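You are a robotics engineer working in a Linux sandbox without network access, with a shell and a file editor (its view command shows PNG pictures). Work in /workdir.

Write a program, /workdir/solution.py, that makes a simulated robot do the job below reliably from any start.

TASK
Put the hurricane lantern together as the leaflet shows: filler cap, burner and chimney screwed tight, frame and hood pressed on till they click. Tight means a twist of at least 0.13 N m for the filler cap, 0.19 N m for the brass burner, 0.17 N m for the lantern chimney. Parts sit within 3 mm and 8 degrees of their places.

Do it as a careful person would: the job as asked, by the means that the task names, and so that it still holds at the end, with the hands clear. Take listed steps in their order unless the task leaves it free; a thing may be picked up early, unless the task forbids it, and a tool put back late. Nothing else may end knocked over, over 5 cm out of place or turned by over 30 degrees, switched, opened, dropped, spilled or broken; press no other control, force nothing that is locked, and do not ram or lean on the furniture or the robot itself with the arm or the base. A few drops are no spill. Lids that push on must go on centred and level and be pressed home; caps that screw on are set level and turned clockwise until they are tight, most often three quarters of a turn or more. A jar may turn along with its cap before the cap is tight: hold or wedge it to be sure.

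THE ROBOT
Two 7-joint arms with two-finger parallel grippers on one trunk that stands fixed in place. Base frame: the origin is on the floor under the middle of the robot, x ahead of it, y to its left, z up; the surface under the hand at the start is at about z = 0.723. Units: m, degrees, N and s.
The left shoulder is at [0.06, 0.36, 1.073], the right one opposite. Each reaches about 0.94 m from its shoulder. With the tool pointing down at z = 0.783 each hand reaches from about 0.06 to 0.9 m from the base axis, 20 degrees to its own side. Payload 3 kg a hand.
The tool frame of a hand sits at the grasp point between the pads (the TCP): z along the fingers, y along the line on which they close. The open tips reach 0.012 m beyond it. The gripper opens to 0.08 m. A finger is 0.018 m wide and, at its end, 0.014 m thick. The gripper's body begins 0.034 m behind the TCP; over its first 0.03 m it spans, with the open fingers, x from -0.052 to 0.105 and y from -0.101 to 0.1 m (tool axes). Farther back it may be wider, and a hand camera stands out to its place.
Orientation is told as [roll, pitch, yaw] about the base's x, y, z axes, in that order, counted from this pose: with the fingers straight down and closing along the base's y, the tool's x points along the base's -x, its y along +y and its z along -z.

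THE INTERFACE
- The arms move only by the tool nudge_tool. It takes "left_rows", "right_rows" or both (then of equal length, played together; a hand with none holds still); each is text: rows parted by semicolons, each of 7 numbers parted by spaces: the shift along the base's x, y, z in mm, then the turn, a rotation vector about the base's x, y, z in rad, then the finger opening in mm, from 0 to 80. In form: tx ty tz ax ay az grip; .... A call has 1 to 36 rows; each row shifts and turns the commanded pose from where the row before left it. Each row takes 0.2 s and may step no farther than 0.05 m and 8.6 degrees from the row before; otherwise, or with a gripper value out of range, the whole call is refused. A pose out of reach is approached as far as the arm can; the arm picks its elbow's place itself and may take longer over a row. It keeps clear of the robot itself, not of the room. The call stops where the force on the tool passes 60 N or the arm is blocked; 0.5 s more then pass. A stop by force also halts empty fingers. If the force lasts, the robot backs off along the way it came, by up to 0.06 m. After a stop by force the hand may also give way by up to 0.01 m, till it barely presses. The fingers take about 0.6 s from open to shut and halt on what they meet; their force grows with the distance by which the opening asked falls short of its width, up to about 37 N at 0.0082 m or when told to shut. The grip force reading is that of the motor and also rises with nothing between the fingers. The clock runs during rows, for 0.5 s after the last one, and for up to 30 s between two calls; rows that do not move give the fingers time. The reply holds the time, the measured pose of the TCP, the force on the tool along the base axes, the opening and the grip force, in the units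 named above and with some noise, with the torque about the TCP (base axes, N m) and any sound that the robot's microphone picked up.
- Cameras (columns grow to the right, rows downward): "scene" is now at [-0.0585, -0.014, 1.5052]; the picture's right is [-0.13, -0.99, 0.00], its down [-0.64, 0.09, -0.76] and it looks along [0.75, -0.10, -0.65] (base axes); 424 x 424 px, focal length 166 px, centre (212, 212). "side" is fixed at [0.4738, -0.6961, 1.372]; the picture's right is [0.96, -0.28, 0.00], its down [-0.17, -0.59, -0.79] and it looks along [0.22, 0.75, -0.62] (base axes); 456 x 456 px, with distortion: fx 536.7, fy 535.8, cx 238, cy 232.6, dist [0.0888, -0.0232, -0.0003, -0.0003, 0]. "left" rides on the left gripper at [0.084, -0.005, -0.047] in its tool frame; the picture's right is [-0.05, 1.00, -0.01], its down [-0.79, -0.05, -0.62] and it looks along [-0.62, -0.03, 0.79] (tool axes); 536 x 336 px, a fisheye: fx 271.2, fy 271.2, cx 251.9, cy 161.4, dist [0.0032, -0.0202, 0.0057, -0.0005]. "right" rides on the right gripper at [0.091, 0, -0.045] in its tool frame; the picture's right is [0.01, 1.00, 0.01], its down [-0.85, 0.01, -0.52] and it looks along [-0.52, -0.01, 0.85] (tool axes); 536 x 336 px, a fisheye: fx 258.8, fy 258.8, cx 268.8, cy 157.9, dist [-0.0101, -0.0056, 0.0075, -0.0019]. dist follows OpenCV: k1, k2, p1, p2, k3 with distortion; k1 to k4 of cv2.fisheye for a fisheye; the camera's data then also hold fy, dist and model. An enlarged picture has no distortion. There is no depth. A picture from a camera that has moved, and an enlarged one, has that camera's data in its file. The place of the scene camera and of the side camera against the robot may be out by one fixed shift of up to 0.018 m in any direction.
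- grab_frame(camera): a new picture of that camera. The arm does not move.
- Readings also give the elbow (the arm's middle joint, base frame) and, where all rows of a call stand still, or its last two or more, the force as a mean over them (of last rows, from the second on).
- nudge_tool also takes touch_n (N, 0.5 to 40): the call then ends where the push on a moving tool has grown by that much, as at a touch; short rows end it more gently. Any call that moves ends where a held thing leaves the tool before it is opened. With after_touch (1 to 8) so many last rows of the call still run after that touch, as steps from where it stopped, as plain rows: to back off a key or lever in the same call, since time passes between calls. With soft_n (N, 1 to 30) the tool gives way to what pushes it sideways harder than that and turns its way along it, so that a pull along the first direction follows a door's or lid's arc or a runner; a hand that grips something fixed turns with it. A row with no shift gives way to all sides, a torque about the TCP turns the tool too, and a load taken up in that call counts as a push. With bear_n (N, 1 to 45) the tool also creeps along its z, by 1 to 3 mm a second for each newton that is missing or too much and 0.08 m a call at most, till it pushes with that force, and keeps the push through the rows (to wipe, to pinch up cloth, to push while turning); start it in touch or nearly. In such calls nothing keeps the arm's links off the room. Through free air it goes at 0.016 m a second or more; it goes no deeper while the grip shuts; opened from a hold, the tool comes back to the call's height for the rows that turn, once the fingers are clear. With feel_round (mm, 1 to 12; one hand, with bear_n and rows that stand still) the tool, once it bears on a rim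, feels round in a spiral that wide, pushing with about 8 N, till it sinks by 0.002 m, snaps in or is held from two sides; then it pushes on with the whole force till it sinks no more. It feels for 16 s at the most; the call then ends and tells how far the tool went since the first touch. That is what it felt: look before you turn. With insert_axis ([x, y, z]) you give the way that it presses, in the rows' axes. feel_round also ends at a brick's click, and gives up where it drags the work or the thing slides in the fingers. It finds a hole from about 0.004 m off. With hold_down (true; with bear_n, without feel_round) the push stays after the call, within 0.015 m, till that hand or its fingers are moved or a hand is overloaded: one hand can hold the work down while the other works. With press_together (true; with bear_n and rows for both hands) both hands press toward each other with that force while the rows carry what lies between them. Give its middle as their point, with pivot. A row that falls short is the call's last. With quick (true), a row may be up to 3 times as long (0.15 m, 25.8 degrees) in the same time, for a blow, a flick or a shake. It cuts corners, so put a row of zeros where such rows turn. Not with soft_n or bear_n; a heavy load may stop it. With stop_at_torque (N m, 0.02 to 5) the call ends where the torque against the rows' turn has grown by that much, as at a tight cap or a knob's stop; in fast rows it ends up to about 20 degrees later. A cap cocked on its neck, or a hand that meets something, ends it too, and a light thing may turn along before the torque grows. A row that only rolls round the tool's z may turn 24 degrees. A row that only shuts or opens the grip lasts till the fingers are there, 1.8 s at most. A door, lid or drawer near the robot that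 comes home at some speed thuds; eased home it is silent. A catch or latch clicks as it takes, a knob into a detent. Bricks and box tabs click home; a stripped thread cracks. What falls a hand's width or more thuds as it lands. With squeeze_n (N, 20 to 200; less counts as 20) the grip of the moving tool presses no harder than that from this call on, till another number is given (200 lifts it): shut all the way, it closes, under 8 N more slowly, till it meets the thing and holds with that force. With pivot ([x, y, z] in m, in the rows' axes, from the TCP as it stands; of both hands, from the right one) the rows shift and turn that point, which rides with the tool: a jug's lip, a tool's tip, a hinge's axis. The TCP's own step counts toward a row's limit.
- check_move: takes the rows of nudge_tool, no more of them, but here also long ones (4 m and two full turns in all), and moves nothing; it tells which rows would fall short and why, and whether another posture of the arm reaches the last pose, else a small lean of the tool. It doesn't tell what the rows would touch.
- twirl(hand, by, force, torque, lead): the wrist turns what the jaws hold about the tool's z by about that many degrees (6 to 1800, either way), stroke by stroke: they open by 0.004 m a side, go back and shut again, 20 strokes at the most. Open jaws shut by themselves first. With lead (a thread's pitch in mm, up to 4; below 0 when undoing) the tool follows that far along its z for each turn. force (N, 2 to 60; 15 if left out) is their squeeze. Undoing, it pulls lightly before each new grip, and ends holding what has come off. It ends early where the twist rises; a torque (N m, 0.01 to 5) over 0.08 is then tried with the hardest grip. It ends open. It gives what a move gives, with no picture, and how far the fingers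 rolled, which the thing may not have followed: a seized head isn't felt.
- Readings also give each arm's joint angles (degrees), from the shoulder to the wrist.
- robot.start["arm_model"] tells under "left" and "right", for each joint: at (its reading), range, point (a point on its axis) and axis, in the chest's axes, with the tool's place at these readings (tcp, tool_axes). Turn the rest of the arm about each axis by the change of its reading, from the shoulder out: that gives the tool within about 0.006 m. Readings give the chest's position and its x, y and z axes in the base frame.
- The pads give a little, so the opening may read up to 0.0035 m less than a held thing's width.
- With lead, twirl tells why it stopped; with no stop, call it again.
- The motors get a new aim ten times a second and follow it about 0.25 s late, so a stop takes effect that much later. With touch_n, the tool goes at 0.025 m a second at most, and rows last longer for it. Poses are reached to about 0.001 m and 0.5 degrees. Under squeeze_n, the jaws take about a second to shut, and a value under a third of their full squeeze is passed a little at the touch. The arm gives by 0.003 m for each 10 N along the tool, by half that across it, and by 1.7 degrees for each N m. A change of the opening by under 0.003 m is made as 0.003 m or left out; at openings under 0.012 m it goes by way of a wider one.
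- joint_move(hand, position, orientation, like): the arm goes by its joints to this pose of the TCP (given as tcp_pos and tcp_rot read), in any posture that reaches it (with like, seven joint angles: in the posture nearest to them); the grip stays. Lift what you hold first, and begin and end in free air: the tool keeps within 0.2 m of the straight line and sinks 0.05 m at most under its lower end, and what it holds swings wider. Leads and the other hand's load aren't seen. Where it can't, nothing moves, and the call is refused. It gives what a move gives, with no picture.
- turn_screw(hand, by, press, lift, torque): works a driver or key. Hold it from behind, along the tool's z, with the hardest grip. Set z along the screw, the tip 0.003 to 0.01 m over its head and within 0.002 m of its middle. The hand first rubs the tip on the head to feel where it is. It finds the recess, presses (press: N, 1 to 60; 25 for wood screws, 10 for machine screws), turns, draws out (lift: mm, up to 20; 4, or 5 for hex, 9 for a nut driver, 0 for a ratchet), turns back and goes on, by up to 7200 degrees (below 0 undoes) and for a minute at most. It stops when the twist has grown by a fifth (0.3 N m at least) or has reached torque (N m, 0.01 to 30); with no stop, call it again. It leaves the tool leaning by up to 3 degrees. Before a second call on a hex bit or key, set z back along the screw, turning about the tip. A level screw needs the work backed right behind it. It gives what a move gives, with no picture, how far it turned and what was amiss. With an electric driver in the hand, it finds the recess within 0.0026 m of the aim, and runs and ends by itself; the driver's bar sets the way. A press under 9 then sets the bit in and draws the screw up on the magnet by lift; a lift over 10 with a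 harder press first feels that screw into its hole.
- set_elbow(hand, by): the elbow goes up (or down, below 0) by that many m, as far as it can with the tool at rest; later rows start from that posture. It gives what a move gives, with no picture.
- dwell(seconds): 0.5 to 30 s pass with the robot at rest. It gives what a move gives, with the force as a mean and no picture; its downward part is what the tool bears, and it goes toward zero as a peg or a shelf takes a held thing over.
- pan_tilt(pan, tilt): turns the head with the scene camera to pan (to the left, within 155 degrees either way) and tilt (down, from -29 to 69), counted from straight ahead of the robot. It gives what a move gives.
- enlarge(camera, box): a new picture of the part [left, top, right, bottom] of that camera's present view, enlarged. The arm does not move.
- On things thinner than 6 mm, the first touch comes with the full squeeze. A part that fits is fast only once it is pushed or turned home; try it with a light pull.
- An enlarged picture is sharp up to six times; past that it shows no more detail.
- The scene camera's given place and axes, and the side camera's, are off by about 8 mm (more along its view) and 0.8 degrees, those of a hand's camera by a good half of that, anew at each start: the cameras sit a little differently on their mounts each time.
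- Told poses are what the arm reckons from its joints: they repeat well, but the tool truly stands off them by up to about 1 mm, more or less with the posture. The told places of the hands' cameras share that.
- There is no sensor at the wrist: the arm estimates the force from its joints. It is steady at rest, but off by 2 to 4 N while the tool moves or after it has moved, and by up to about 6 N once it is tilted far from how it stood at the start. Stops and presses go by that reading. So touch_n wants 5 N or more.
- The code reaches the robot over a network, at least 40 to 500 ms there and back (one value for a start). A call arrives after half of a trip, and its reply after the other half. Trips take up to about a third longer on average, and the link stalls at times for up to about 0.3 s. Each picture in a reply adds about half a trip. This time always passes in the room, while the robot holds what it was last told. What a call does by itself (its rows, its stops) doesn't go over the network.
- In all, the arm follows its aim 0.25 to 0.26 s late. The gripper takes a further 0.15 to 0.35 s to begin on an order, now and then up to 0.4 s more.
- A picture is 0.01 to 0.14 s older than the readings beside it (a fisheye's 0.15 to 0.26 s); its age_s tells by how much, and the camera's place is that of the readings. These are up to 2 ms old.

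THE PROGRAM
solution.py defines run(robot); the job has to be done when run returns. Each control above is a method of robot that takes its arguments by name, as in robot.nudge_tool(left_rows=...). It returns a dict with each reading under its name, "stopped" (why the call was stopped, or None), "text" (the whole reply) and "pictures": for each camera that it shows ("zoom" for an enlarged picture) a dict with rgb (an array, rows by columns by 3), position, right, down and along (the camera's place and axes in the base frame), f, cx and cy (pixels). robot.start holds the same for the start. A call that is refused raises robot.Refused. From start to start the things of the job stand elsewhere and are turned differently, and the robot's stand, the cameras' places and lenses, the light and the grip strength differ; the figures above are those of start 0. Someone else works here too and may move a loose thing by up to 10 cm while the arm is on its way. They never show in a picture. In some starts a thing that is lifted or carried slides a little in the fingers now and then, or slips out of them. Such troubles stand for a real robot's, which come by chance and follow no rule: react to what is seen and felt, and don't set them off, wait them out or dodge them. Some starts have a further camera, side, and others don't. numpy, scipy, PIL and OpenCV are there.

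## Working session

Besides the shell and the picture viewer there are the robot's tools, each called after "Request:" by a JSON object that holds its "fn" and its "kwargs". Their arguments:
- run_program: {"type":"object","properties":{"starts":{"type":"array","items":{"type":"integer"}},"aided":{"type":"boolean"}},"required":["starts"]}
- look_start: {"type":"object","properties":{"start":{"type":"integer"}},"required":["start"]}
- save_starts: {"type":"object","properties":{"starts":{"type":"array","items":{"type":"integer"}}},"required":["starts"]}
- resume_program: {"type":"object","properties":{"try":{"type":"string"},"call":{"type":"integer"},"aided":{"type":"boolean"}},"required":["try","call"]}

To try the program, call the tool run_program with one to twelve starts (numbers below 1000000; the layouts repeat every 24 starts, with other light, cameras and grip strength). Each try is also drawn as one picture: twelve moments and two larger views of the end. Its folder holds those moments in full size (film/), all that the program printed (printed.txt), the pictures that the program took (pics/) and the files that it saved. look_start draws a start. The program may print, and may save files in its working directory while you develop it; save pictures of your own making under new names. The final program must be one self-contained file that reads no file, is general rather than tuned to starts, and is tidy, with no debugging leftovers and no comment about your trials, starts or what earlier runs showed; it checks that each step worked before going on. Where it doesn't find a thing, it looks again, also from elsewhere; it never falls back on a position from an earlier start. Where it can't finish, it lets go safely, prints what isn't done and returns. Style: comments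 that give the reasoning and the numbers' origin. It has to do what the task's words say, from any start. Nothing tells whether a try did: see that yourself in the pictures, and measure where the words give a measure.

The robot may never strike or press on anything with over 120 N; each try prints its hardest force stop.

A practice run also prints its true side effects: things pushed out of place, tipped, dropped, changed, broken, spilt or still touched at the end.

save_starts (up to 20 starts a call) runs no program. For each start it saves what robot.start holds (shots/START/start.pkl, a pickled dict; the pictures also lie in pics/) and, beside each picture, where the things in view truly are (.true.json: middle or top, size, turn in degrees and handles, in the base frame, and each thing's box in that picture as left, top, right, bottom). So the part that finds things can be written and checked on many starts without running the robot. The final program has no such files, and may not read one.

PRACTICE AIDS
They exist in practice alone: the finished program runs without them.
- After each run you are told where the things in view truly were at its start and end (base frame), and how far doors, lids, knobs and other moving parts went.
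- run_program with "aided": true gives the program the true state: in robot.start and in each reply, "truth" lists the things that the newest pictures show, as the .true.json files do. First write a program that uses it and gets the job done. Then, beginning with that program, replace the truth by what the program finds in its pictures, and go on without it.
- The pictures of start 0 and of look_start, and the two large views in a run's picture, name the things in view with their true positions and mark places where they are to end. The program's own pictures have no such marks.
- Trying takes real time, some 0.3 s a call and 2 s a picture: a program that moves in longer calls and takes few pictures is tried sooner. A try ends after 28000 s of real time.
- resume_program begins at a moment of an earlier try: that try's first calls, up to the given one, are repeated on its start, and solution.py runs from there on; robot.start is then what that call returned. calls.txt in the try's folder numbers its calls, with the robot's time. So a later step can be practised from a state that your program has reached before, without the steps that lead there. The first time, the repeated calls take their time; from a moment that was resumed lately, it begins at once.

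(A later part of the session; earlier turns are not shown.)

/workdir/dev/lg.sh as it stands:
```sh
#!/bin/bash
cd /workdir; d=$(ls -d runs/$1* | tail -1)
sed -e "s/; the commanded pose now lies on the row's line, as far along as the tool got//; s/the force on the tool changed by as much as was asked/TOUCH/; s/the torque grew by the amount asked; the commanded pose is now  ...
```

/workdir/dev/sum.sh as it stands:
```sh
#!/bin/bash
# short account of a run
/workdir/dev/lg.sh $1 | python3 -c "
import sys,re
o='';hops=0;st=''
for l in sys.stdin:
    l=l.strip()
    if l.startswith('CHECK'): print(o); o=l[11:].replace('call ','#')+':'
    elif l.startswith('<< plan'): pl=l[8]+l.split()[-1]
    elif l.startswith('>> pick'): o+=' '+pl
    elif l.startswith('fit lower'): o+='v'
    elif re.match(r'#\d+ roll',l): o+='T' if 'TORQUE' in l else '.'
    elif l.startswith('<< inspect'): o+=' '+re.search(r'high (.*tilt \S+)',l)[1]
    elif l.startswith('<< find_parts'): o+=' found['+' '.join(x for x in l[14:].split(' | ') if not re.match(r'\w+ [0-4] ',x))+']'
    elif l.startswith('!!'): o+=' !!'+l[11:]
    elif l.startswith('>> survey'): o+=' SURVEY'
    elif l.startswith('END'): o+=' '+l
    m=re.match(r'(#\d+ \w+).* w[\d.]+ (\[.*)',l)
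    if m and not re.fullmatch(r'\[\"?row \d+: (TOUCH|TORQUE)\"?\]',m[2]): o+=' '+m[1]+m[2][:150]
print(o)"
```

```bash
cd /workdir; ls; ls src dev runs; wc -l src/*; cat build.sh; dev/sum.sh 022; dev/lg.sh 022 | tail -60
```

```text
__pycache__
build.sh
dev
pics
runs
shots
solution.py
src
start0
view
dev:
base0.py
c1.py
c2.py
c3.py
c4.py
cal.pkl
cal20.pkl
dbg.py
e1.py
e2.py
ed.py
f1.py
f2.py
f3.py
f4.py
found_24.pkl
found_25.pkl
found_26.pkl
found_27.pkl
found_28.pkl
found_29.pkl
found_30.pkl
found_31.pkl
found_32.pkl
found_33.pkl
found_34.pkl
found_35.pkl
found_36.pkl
found_37.pkl
found_38.pkl
found_39.pkl
found_40.pkl
found_41.pkl
found_42.pkl
found_43.pkl
found_44.pkl
found_45.pkl
found_46.pkl
found_47.pkl
lg.sh
lib.py
m1.py
m2.py
m3.py
m4.py
m5.py
mod.pkl
mod2.pkl
mont.py
opt.py
ov.py
p0.py
p1.py
p2.py
p3.py
p4.py
p5.py
p6.py
p7.py
p8.py
res.sh
s1.py
s2.py
s3.py
s4.py
shapefit.py
src_v1
sum.sh
t1.py
t2.py
t3.py
t4.py
truth.py

runs:
003_start4
005_start0
006_start20
007_start20
008_start0
008_start16
008_start3
008_start9
009_start20
010_start20
011_start20
012_start20
013_start20
014_start20
015_start20
016_start20
017_start20
018_start24
018_start25
018_start26
018_start27
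018_start28
018_start29
018_start30
018_start31
018_start32
018_start33
018_start34
018_start35
019_start36
019_start37
019_start38
019_start39
019_start40
019_start41
019_start42
019_start43
019_start44
019_start45
019_start46
019_start47
020_start20
021_start8
022_start8

src:
a_geometry.py
b_shapes.py
c_parts.py
d_vision.py
e_arms.py
f_bench.py
g_handling.py
h_job.py
   99 src/a_geometry.py
  170 src/b_shapes.py
  113 src/c_parts.py
  285 src/d_vision.py
  224 src/e_arms.py
  291 src/f_bench.py
  203 src/g_handling.py
  152 src/h_job.py
 1537 total
#!/bin/bash
cd /workdir; (for f in src/[a-y]_*.py "$@"; do cat $f; echo; echo; done) > solution.py; python3 -m py_compile solution.py

tank #356:
guard #357: r10v askew off [3.1 -2.2 4.4] tilt 5.9 !!inspect the lantern is not where it was seen T:guard [825, 45, 745] y-92 t180 z[720, 771] SURVEY !!survey the lantern is not where it was seen END 841s {dwell: 1, nudge_tool: 91, enlarge: 28}
 #360 travel t795/1.9 r [847.6 -201.9 863.5] [-0.1 -9.7 37.] F[-0.3 -0.1 -0.3] Mz-0.12 w79.7 
 fit locate guard [860. -188.3 719.7] d [1.6 0.1 -0.9] tilt 0.5 sup 0.65 err[-0.2 -0.3 -0.7] t0
 fit locate guard [859.7 -188.3 719.8] d [-0.2 -0. 0.1] tilt 0.0 sup 0.62 err[-0.3 -0.3 -0.2] t0
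>> plan guard (718s)
<< plan right lean 10
>> pick guard (718s)
 #362 travel t799/1.7 r [841. -154. 790.9] [-0.2 -10.1 30.1] F[0.1 -1. -0.1] Mz-0.1 w29.8 
 fit pick guard [859.7 -188.6 720.2] d [0. -0.3 0.4] tilt 0.3 sup 0.56 err[-0.4 -0.7 -0.] t0
 #364 pick t801/1.0 r [840.9 -154. 790.8] [-0.2 -10.1 30.1] F[0.1 -0.9 -0.2] Mz-0.09 w19.8 
 #365 pick t803/1.3 r [840.1 -153.8 776.2] [-0.2 -10.1 30.1] F[1.3 -1.4 1.5] Mz-0.07 w19.8 
 #366 pick t805/2.1 r [840.2 -154. 776.6] [0.2 -10.3 30.] F[0.8 -1.4 1.9] Mz-0.08 w2.8 
 #367 pick t807/3.5 r [840.3 -154.1 796.7] [0.3 -10.3 30.] F[0.2 -1.3 -0.8] Mz0.02 w2.8 
 fit check_hold guard [859.1 -186.4 739.5] d [-0.4 1.6 -0.7] tilt 1.4 sup 0.59 err[-0.7 0. 0.5] t1
 fit check_hold guard [859.1 -186.4 739.4] d [-0.3 1.7 -0.8] tilt 1.5 sup 0.59 err[-0.6 0.1 0.4] t1
>> insert guard (730s)
 #369 travel t813/5.0 r [695.1 106. 925.6] [-0.9 -10.2 43.] F[-0.2 -1. -0.3] Mz-0.01 w2.8 
 fit check_hold guard [721.1 78.5 868.7] d [-0.2 0.8 -0.5] tilt 1.5 sup 0.54 err[-0.5 0. 1.6] t2
 fit check_hold guard [721.1 78.6 868.6] d [-0.1 0.8 -0.6] tilt 1.5 sup 0.54 err[-0.5 0. 1.5] t2
 fit lower tank [720.7 77.2 720.] d [-0.2 -0.3 -0.2] tilt 0.0 yaw -92.0 sup 0.45 err[-0.3 -0.8 -1.] t0
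 #372 lower t816/1.8 r [694.3 105.7 915.8] [-2.3 -10. 43.2] F[-0.5 -0.9 0.3] Mz-0.02 w2.8 
 #373 lower t822/5.0 r [694.2 105.9 872.] [-2.3 -10. 43.2] F[1.3 -1.2 -0.2] Mz0.08 w2.5 
 #374 ease t824/4.4 r [694.3 106. 871.4] [-2.3 -10. 43.2] F[0.5 -1.9 0.3] Mz0.04 w18.6 
 #375 release t826/3.6 r [694.1 105.6 896.] [-2.3 -10. 43.2] F[0.7 -2.4 -0.7] Mz0.02 w18.6 
>> inspect guard (753s)
 #376 travel t829/1.4 r [691.3 68.9 970.4] [0.2 0. 8.5] F[0.8 -1.1 -0.7] Mz-0.05 w80.0 
 #378 travel t833/1.8 r [708.1 49.9 970.8] [0.1 0. 58.6] F[0. -1.1 -0.5] Mz0.0 w80.0 
 fit measure_lantern tank [723.3 75.8 720.1] d [2.6 -1.5 0.2] tilt 0.0 yaw -92.8 sup 0.38 err[0.3 -0.2 -0.9] t0
 fit inspect guard [726.4 73.6 786.2] d [3.1 -2.2 4.4] tilt 5.9 sup 0.67 err[0.2 -0.1 1.1] t6
 fit inspect guard [726.4 73.6 786.2] d [3.1 -2.2 -0.6] tilt 5.9 sup 0.67 err[0.2 -0.1 1.1] t6
 fit inspect guard [726.4 73.6 786.2] d [3.1 -2.2 -7.6] tilt 5.9 sup 0.67 err[0.2 -0.1 1.1] t6
<< inspect guard high askew off [3.1 -2.2 4.4] tilt 5.9 T:tank [723, 76, 745] y-92 t0 z[721, 769] | T:guard [724, 75, 812] y171 t6 z[781, 843]
 #380 travel t841/3.7 r [450.5 -421.1 1012.1] [0.1 0. 0.1] F[0.5 -0.1 -0.1] Mz0.06 w80.0 
 #381 travel t846/2.9 l [703.6 101.2 971.5] [-0.2 -0.1 -48.2] F[0. -0.3 -1.6] Mz0.01 w79.7 
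 #383 travel t850/1.8 l [690.5 76.4 971.2] [-0.1 0. 1.9] F[0.1 -0.4 -0.7] Mz-0.06 w79.7 
 fit measure_lantern tank [723.5 74.8 721.2] d [0.2 -1. 1.1] tilt 0.0 yaw -92.2 sup 0.37 err[0.5 -1.2 0.2] t0
 #385 travel t855/5.4 l [767.7 48.3 844.7] [0.1 0. -30.8] F[-1.3 -0.9 -1.4] Mz-0.01 w0.0 
 #386 coax t858/7.6 l [760.3 53.2 845.] [0.1 0. -30.7] F[-0.8 -1.2 -0.4] Mz0.06 w0.0 
 #387 coax t860/5.8 l [767.4 48.6 844.9] [0.1 0. -30.7] F[-0.2 -0.6 0.] Mz0.01 w0.0 
>> inspect guard (788s)
 #388 travel t864/4.4 l [703.6 101. 973.2] [0.1 0. -48.3] F[-0.4 0. -0.2] Mz-0.1 w79.7 
 #390 travel t868/1.8 l [691. 77.1 973.9] [-0.2 -0.1 1.7] F[-0.3 -0.2 -0.1] Mz0.02 w79.7 
 fit measure_lantern tank [723.7 73.2 723.] d [0.2 -1.6 1.7] tilt 0.0 yaw -94.3 sup 0.03 err[42.7 -33.8 2.] t0
!! TROUBLE inspect the lantern is not where it was seen T:guard [825, 45, 745] y-92 t180 z[720, 771]
>> let_go (797s)
 #392 ease t870/1.1 l [691. 77.1 973.9] [-0.2 -0.1 1.7] F[-0.4 -0.1 -0.3] Mz0.02 w79.7 
 #393 let_go t873/1.3 l [691. 76.9 1003.9] [-0.2 -0.1 1.7] F[0.1 0.1 -1.8] Mz0.03 w79.7 
>> survey (799s)
 #394 travel t877/2.4 l [642.6 393. 1061.4] [0.1 8.1 0.1] F[-1. -0.7 -1.1] Mz-0.05 w79.7 
 #399 travel t884/1.8 l [641.9 182.5 1061.] [0.1 8.1 0.1] F[0.1 -0.4 -0.6] Mz0.04 w79.7 
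 #404 travel t891/2.3 l [449.3 419.9 1013.3] [-0.1 0.1 -0.1] F[0.2 -1. -0.3] Mz0.08 w79.7 
 #405 travel t895/2.3 r [645.5 -234.1 1058.2] [-0.2 7.9 0.] F[-0.2 -0.1 -1.5] Mz-0.04 w80.0 
 #410 travel t901/1.8 r [645.4 -34.6 1058.6] [0.2 7.9 0.] F[-0.8 0.5 -0.5] Mz-0.01 w80.0 
 fit survey ? [681.4 106.5 721.4] d [2.4 2.5 3.5] tilt 0.0 sup 0.41 
 fit survey tank [681.2 106.5 722.7] d [-0.1 -0.1 1.3] tilt 0.0 yaw -93.6 sup 0.24 err[0.2 -0.5 1.7] t0
!! TROUBLE survey the lantern is not where it was seen 
>> let_go (833s)
 #415 ease t912/4.0 r [645.4 -34.5 1057.7] [0.2 7.9 0.] F[-0.4 0.4 -0.4] Mz0.03 w80.0 
 #416 let_go t915/1.2 r [646.2 -35. 1087.7] [0.2 7.9 0.] F[-1.6 -0.2 -0.9] Mz-0.02 w80.0 
 #417 travel t920/2.7 r [450.1 -420.3 1011.2] [0.3 0.1 0.2] F[-0.3 -1.3 -0.8] Mz0.09 w80.0 
END 841s {dwell: 1, nudge_tool: 91, enlarge: 28}
```

```bash
cd /workdir; cat src/a_geometry.py src/b_shapes.py src/c_parts.py
```

```text
import copy
import itertools
import re

import cv2
import numpy as np
from scipy.spatial import cKDTree
from scipy.spatial.transform import Rotation

# --------------------------------------------------------------------------------------
# Geometry. Lengths are in mm and angles in degrees, except where the robot is called.
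# --------------------------------------------------------------------------------------

X, Y, Z = np.eye(3)
DOWN = np.diag([-1.0, 1.0, -1.0])  # the tool's axes at roll = pitch = yaw = 0


def unit(v):
    return v / (np.linalg.norm(v, axis=-1, keepdims=True) + 1e-12)


def rot(vector):
    return Rotation.from_rotvec(vector).as_matrix()


def rotvec(matrix):
    return Rotation.from_matrix(matrix).as_rotvec()


def about(axis, angle):
    return rot(np.asarray(axis, float) * np.radians(angle))


def angle_between(a, b):
    return float(np.degrees(np.arctan2(np.linalg.norm(np.cross(a, b)), np.dot(a, b))))


def swing(a, b):
    """The smallest rotation that takes direction a to direction b."""
    axis = np.cross(a, b)
    if np.linalg.norm(axis) < 1e-9:
        axis = np.cross(a, X if abs(unit(a)[0]) < 0.9 else Y)
    return about(unit(axis), angle_between(a, b))


def heading(v):
    return float(np.degrees(np.arctan2(v[1], v[0])))


def wrap(angle):
    return (angle + 180.0) % 360.0 - 180.0


def tool_axes(yaw, lean=0.0):
    """Fingers down, then leaned about their closing line away from the hand's camera."""
    return about(Z, yaw) @ about(Y, -lean) @ DOWN


class Pose:
    """A rigid placement: origin p, axes in the columns of R."""

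    def __init__(self, p=(0, 0, 0), R=np.eye(3)):
        self.p = np.array(p, float)
        self.R = np.array(R, float)

    def __matmul__(self, other):
        return Pose(self.p + self.R @ other.p, self.R @ other.R)

    def __call__(self, points):
        return np.asarray(points) @ self.R.T + self.p

    def local(self, points):
        return (np.asarray(points) - self.p) @ self.R

    def inverse(self):
        return Pose(-self.p @ self.R, self.R.T)

    def moved(self, shift):
        return Pose(self.p + shift, self.R)

    def turned(self, R, centre):
        return Pose(centre + R @ (self.p - centre), R @ self.R)

    def toward(self, other, share):
        return Pose(self.p + share * (other.p - self.p),
                    rot(share * rotvec(other.R @ self.R.T)) @ self.R)

    def gap(self, other):
        """Distance and angle to another pose."""
        return (float(np.linalg.norm(other.p - self.p)),
                float(np.degrees(np.linalg.norm(rotvec(other.R @ self.R.T)))))

    @property
    def axis(self):
        return self.R[:, 2]

    @property
    def tilt(self):
        return angle_between(self.axis, Z)
# --------------------------------------------------------------------------------------
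# Shapes. Every part is a set of turned bodies, so its outline and its creases can be
# worked out for any point of view.
# --------------------------------------------------------------------------------------

class Lathe:
    """A body of revolution. The profile (radius, height, is a visible crease) runs
    anticlockwise round the material."""

    def __init__(self, colour, profile, pose=Pose()):
        self.colour, self.pose = colour, pose
        self.profile = np.array(profile, float)
        self.r, self.z = self.profile[:, 0], self.profile[:, 1]
        self.crease = self.profile[:, 2] > 0
        self.dr, self.dz = np.diff(self.r), np.diff(self.z)
        self.length = np.hypot(self.dr, self.dz)
        self.nr, self.nz = self.dz / self.length, -self.dr / self.length
        self.offset = self.nr * self.r[:-1] + self.nz * self.z[:-1]

    def placed(self, pose):
        return Lathe(self.colour, self.profile, pose @ self.pose)

    def scaled(self, scale):
        return Lathe(self.colour, self.profile * [scale, scale, 1], Pose(scale * self.pose.p, self.pose.R))

    def edges(self, eye, spacing):
        """Points and tangents of the outline and of the creases that face the eye."""
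        e = self.pose.local(eye)
        rho, phi = np.hypot(e[0], e[1]) + 1e-9, np.arctan2(e[1], e[0])
        bias = self.nz * e[2] - self.offset
        last = len(self.length) - 1

        counts = np.rint(2 * np.pi * self.r / spacing).astype(int)
        ring = np.repeat(np.arange(len(counts)), counts)
        turn = 2 * np.pi * (np.arange(len(ring)) - (np.cumsum(counts) - counts)[ring]) / counts[ring]
        before, after = np.maximum(ring - 1, 0), np.minimum(ring, last)
        seen_before = (self.nr[before] * rho * np.cos(turn) + bias[before] > 0) & (ring > 0)
        seen_after = (self.nr[after] * rho * np.cos(turn) + bias[after] > 0) & (ring <= last)
        convex = self.dr[before] * self.dz[after] - self.dz[before] * self.dr[after] > 0
        keep = np.where(self.crease[ring], seen_before | seen_after, convex & (seen_before != seen_after))
        ring, turn = ring[keep], turn[keep] + phi
        points = [np.c_[self.r[ring] * np.cos(turn), self.r[ring] * np.sin(turn), self.z[ring]]]
        tangents = [np.c_[-np.sin(turn), np.cos(turn), 0 * turn]]

        grazed = np.abs(bias) < np.abs(self.nr) * rho
        counts = np.rint(self.length / spacing).astype(int) * grazed
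        side = np.repeat(np.arange(len(counts)), counts)
        along = (np.arange(len(side)) - (np.cumsum(counts) - counts)[side] + 0.5) / counts[side]
        r, z = self.r[side] + along * self.dr[side], self.z[side] + along * self.dz[side]
        for sign in (-1, 1):
            turn = phi + sign * np.arccos(-bias[side] / (self.nr[side] * rho))
            points.append(np.c_[r * np.cos(turn), r * np.sin(turn), z])
            tangents.append(unit(np.c_[self.dr[side] * np.cos(turn), self.dr[side] * np.sin(turn), self.dz[side]]))
        return self.pose(np.vstack(points)), np.vstack(tangents) @ self.pose.R.T

    def hides(self, points, eye):
        """Which points have this body between them and the eye (rays against cones)."""
        p = self.pose.local(points)
        d = unit(self.pose.local(eye) - p)
        px, py, pz, dx, dy, dz = (v[:, None] for v in (*p.T, *d.T))
        k, w = self.nr ** 2, self.offset - self.nz * pz
        a = k * (dx * dx + dy * dy) - (self.nz * dz) ** 2 + 1e-12
        b = k * (px * dx + py * dy) + w * self.nz * dz
        root = np.sqrt(np.maximum(b * b - a * (k * (px * px + py * py) - w * w), 0))
        hidden = np.zeros(len(p), bool)
        for t in ((-b - root) / a, (-b + root) / a):
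            r, z = np.hypot(px + t * dx, py + t * dy) - self.r[:-1], pz + t * dz - self.z[:-1]
            along = (r * self.dr + z * self.dz) / self.length ** 2
            on_face = (np.abs(r * self.nr + z * self.nz) < 0.01) & (along >= 0) & (along <= 1)
            hidden |= (on_face & (t > 0.5)).any(1)
        return hidden

    def surface(self, spacing):
        """Evenly spread points of the surface."""
        points = []
        for j, length in enumerate(self.length):
            for along in np.linspace(0, 1, 2 + int(length / spacing))[min(j, 1):]:
                r, z = self.r[j] + along * self.dr[j], self.z[j] + along * self.dz[j]
                turn = np.linspace(0, 2 * np.pi, max(4, int(2 * np.pi * r / spacing)), endpoint=False)
                points.append(np.c_[r * np.cos(turn), r * np.sin(turn), np.full(len(turn), z)])
        return self.pose(np.vstack(points))


def ring(colour, inner, outer, low, high, pose=Pose()):
    return Lathe(colour, [(inner, low, 1), (outer, low, 1), (outer, high, 1), (inner, high, 1), (inner, low, 0)], pose)


def tube(colour, radius, path):
    """A bent tube as a chain of cylinders."""
    path = np.array(path, float)
    return [Lathe(colour, [(radius, 0, 0), (radius, np.linalg.norm(b - a), 0)], Pose(a, swing(Z, b - a)))
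            for a, b in zip(path, path[1:])]


class Lines:
    """Bare straight edges, for things that are not turned."""
    colour = "clear"

    def __init__(self, lines):
        self.lines = np.array(lines, float)

    def edges(self, eye=None, spacing=None):
        first, run = self.lines[:, :1], np.diff(self.lines, axis=1)
        points = first + np.linspace(0.08, 0.92, 12)[:, None] * run
        return points.reshape(-1, 3), unit(run[:, 0]).repeat(12, 0)

    def surface(self, spacing):
        return self.edges()[0]


class Shape:
    """A rigid thing's form. Its origin is the middle of its foot, with z up along its axis."""

    def __init__(self, bodies, is_round=True):
        self.bodies, self.is_round = bodies, is_round
        surfaces = [body.surface(3.0) for body in bodies]
        self.cloud = np.vstack(surfaces)
        self.height = self.cloud[:, 2].max()
        self.middle = self.height / 2 * Z
        self.radius = np.hypot(self.cloud[:, 0], self.cloud[:, 1]).max()
        self.extent = np.linalg.norm(self.cloud - self.middle, axis=1).max()
        # Its most telling colour, and a dozen points that have it.
        colours = [body.colour for body in bodies]
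        self.colour = next((colour for colour in ("blue", "brass") if colour in colours), "plain")
        swatch = np.vstack([points for points, colour in zip(surfaces, colours) if self.colour in (colour, "plain")])
        self.swatch = swatch[np.random.default_rng(0).choice(len(swatch), 12)]

    def scaled(self, scale):
        return Shape([body.scaled(scale) for body in self.bodies], self.is_round)

    def joined(self, other, pose):
        return Shape(self.bodies + [body.placed(pose) for body in other.bodies], self.is_round)

    def core(self):
        """The bodies on its axis, which look the same however it is turned."""
        return Shape([body for body in self.bodies if np.hypot(*body.pose.p[:2]) < 5])

    def rest(self, R):
        """From the point of the ground under its middle to its origin, when it rests turned so."""
        return np.r_[-(R @ self.middle)[:2], -(self.cloud @ R[2]).min()]

    def unhidden(self, points, eye):
        seen = np.ones(len(points), bool)
        for body in self.bodies:
            if body.colour != "clear":
                seen[seen] = ~body.hides(points[seen], eye)
        return seen

    def edges(self, eye, spacing):
        points, tangents = map(np.vstack, zip(*(body.edges(eye, spacing) for body in self.bodies)))
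        seen = self.unhidden(points, eye)
        return points[seen], tangents[seen]


class Thing:
    """A shape at a pose; the pose is None while it is not known."""

    def __init__(self, shape, pose=None):
        self.shape, self.pose = shape, pose

    @property
    def middle(self):
        return self.pose(self.shape.middle)

    @property
    def cloud(self):
        return self.pose(self.shape.cloud)

    def hides(self, points, eye):
        return ~self.shape.unhidden(self.pose.local(points), self.pose.local(eye))
# --------------------------------------------------------------------------------------
# The lantern's parts, measured in close-ups of a lantern whose tank is 118 mm across.
# All parts of one lantern share one scale, which is measured on the tank.
# --------------------------------------------------------------------------------------

SOCKET_X = 48.9  # the frame's two sockets lie on the tank's x axis,
FILLER_Y = -41.2  # the filler neck on its y axis
BOARD_THICKNESS = 6.5
TIP = 12.0  # the fingertips reach so far beyond the TCP


def frame_leg(side):
    path = [(SOCKET_X, 14.5), (SOCKET_X, 23.1), (55.5, 38.2), (55.5, 84.1), (45.0, 103.0), (30.0, 103.4)]
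    pin = Lathe("blue", [(0, 0, 0), (3.5, 0, 1), (4.3, 1.2, 0), (4.3, 14.5, 0)], Pose(side * SOCKET_X * X))
    return [pin] + tube("blue", 4.7, [(side * x, 0, z) for x, z in path])


SHAPES = {
    "tank": Shape([
        Lathe("blue", [(0, 0, 0), (59.6, 0, 1), (59.6, 2, 0), (57.4, 6, 0), (57.4, 28.9, 0), (58.9, 29.7, 1),
                       (57.0, 31.9, 1), (0, 31.9, 0)]),
        Lathe("brass", [(9.7, 31.9, 1), (9.7, 43.9, 1), (6.7, 43.9, 1), (6.7, 31.9, 0)]),
        Lathe("brass", [(6.3, 31.9, 1), (6.3, 39.5, 0), (5.5, 40.7, 0), (4.6, 40.7, 1), (0, 40.7, 0)],
              Pose(FILLER_Y * Y)),
        *(Lathe("blue", [(7.7, 31.9, 1), (7.7, 45.8, 1), (4.9, 45.6, 1), (4.9, 31.9, 0)], Pose(side * SOCKET_X * X))
          for side in (1, -1))], is_round=False),
    "cap": Shape([Lathe("brass", [(0, 0, 0), (10.9, 0, 1), (10.9, 11.4, 0), (9.8, 14.1, 1), (0, 14.1, 0)])]),
    "burner": Shape([Lathe("brass", [(0, 0, 0), (16.5, 0, 1), (16.4, 17.8, 1), (7.4, 18.3, 1), (7.4, 30.0, 1),
                                     (4.3, 29.7, 1), (4.3, 15, 0)])]),
    "wick": Shape([
        Lathe("steel", [(0, 0, 0), (3.0, 0, 0), (3.7, 2, 0), (3.7, 35.2, 0)]),
        Lathe("brass", [(3.7, 35.2, 0), (6.4, 35.2, 1), (6.4, 45.9, 1), (3.4, 45.9, 1)]),
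        Lathe("dark", [(3.4, 45.9, 0), (3.4, 50.0, 0), (2.3, 51.6, 0), (0, 51.6, 0)])]),
    "cone": Shape([Lathe("steel", [(0, 0, 0), (23.9, 0, 1), (23.9, 24.6, 1), (19.7, 24.6, 1), (19.7, 31.8, 0),
                                   (17.7, 40.8, 0), (11.0, 48.6, 1), (8.5, 48.6, 1)]),
                   Lathe("dark", [(8.5, 48.6, 0), (0, 48.6, 0)])]),
    "plate": Shape([Lathe("blue", [(20.3, 0, 1), (41.4, 0, 1), (41.4, 8.6, 1), (39.6, 8.6, 1), (39.6, 2.4, 1),
                                   (25.0, 2.4, 1), (25.0, 8.6, 1), (23.1, 8.6, 1), (23.1, 2.4, 1), (20.3, 2.4, 1),
                                   (20.3, 0, 0)])]),
    "globe": Shape([Lathe("clear", [(28.7, 0, 1), (28.7, 6.5, 0), (32.3, 15.0, 0), (33.9, 21.7, 0), (34.7, 28.0, 0),
                                    (33.0, 40.8, 0), (24.7, 64.0, 0), (24.7, 72.4, 1), (22.2, 72.4, 0)])]),
    "guard": Shape([ring("steel", 36.6, 38.7, 0, 2.2), ring("steel", 36.6, 38.7, 45.3, 47.5)]),
    "frame": Shape([
        Lathe("blue", [(26.0, 95.6, 1), (29.3, 95.6, 1), (29.3, 108.8, 1), (18.1, 108.8, 0)]),
        Lathe("brass", [(18.1, 108.8, 1), (18.1, 116.3, 1), (15.0, 116.3, 1), (15.0, 103.8, 0)]),
        *frame_leg(1), *frame_leg(-1)], is_round=False),
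    "chimney": Shape([Lathe("blue", [(0, 0, 0), (23.3, 0, 1), (23.3, 21.9, 0), (22.2, 24.6, 1), (6.6, 24.7, 1)]),
                      Lathe("steel", [(6.6, 24.7, 0), (6.6, 30.6, 0), (5.6, 32.2, 1), (0, 32.2, 0)])]),
    "hood": Shape([Lathe("blue", [(0, 0, 0), (27.7, 0, 1), (27.7, 3.8, 1), (10.1, 14.3, 0), (4.7, 14.3, 1)]),
                   Lathe("brass", [(4.7, 14.3, 0), (4.7, 21.0, 0), (9.5, 21.0, 1), (9.5, 26.7, 0), (7.4, 28.7, 0),
                                   (0, 28.7, 0)])]),
}


class Part(Thing):
    """A part and how it is handled.
    heights: of its foot over the tank's foot as it meets its mate, as far as the hand can lower
             it, and at home
    grip:    how far down the pads may come over its foot, how wide it is there, and how far that
             is from its axis (the plate and the guard are wider than the jaws open)
    twist:   what the task calls tight (N m); turn_grip is the grip for that
    """

    def __init__(self, name, scale, heights, grip, twist=0.0, turn_grip=None, clicks=False):
        super().__init__(SHAPES[name].scaled(scale))
        self.name, self.twist, self.clicks = name, twist, clicks
        self.entry, self.lowered, home = scale * np.array(heights)
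        self.seat = Pose([0, scale * FILLER_Y * (name == "cap"), home])
        self.grip, self.width, self.off_axis = scale * np.array(grip)
        self.turn_grip, self.turn_width = scale * np.array(turn_grip or grip[:2])
        self.opening = self.width + (10 if name == "plate" else 15)  # the plate's hole leaves no more room
        self.squeeze = 20 if name == "globe" else 200  # the gentlest grip for glass
        # The share of its edges that shows in a good picture: less of glass and of thin wire.
        self.clarity = {"globe": 0.35, "guard": 0.5, "plate": 0.55}.get(name, 0.65)
        # The ways to grasp it. The plate's rims are too low for fingers that lean.
        self.azimuths = np.array([90, 270]) if name == "frame" else np.arange(0, 360, 15)
        self.leans = (0,) if name == "plate" else (0, 10, 20, 30, 40, 50, 60, 72, 85, -15, -30, -45)
        self.handled = False  # it has been in the hand
        self.mistaken = []  # where something else was taken for it

    def grasp(self, azimuth, lean):
        """The tool's pose in the part's own axes. The more the fingers lean, the nearer the pads'
        low corner comes to the line of contact, so that the pads still cover it."""
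        R = tool_axes(azimuth, lean)
        ahead = about(Z, azimuth) @ X * (1 if lean >= 0 else -1)
        corner = self.grip * Z + ahead * np.interp(abs(lean), [0, 20, 45, 90], [-9, -3, 0, 4.5])
        return Pose(corner - R @ [9 if lean >= 0 else -9, -self.off_axis, TIP], R)


def make_parts(scale):
    """In the leaflet's order."""
    return [
        Part("tank", scale, (0, 0, 0), (33.9, 19.4, 0)),
        Part("cap", scale, (40.7, 35.5, 32.0), (5.0, 21.8, 0), twist=0.13),
        Part("burner", scale, (43.9, 38.2, 32.4), (19.8, 14.8, 0), twist=0.19, turn_grip=(6.0, 33.0)),
        Part("wick", scale, (62.4, 27.2, 27.2), (37.2, 12.8, 0)),
        Part("cone", scale, (79.0, 32.0, 32.0), (16.0, 47.8, 0)),
        Part("plate", scale, (80.6, 76.5, 56.6), (6.3, 18.3, 32.2)),
        Part("globe", scale, (65.2, 59.3, 59.3), (65.0, 49.4, 0)),
        Part("guard", scale, (131.7, 93.0, 59.3), (41.0, 3.3, 37.7)),
        Part("frame", scale, (45.8, 33.3, 32.0), (110.0, 36.2, 0), clicks=True),
        Part("chimney", scale, (148.3, 145.5, 141.0), (12.0, 46.6, 0), twist=0.17),
        Part("hood", scale, (173.2, 167.2, 165.8), (18.0, 19.0, 0), clicks=True),
    ]


def make_board(scale):
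    """The felt board's wooden rim, and the stands that are fixed on it."""
    corners = np.array([(1, 1, 0), (1, -1, 0), (-1, -1, 0), (-1, 1, 0), (1, 1, 0)])
    lines = [corners[k:k + 2] * half for k in range(4) for half in ((138, 333, 0), (132, 327, 0))]
    stands = [ring("wood", 1, radius, 0, height, Pose([x, y, 0]))
              for x, y, radius, height in ((-80, 257, 7, 37), (-78, -160, 9, 16), (-78, -258, 9, 16), (49, 267, 27, 14))]
    return Shape([Lines(scale * np.array(lines))], is_round=False), Shape(stands).scaled(scale)
```

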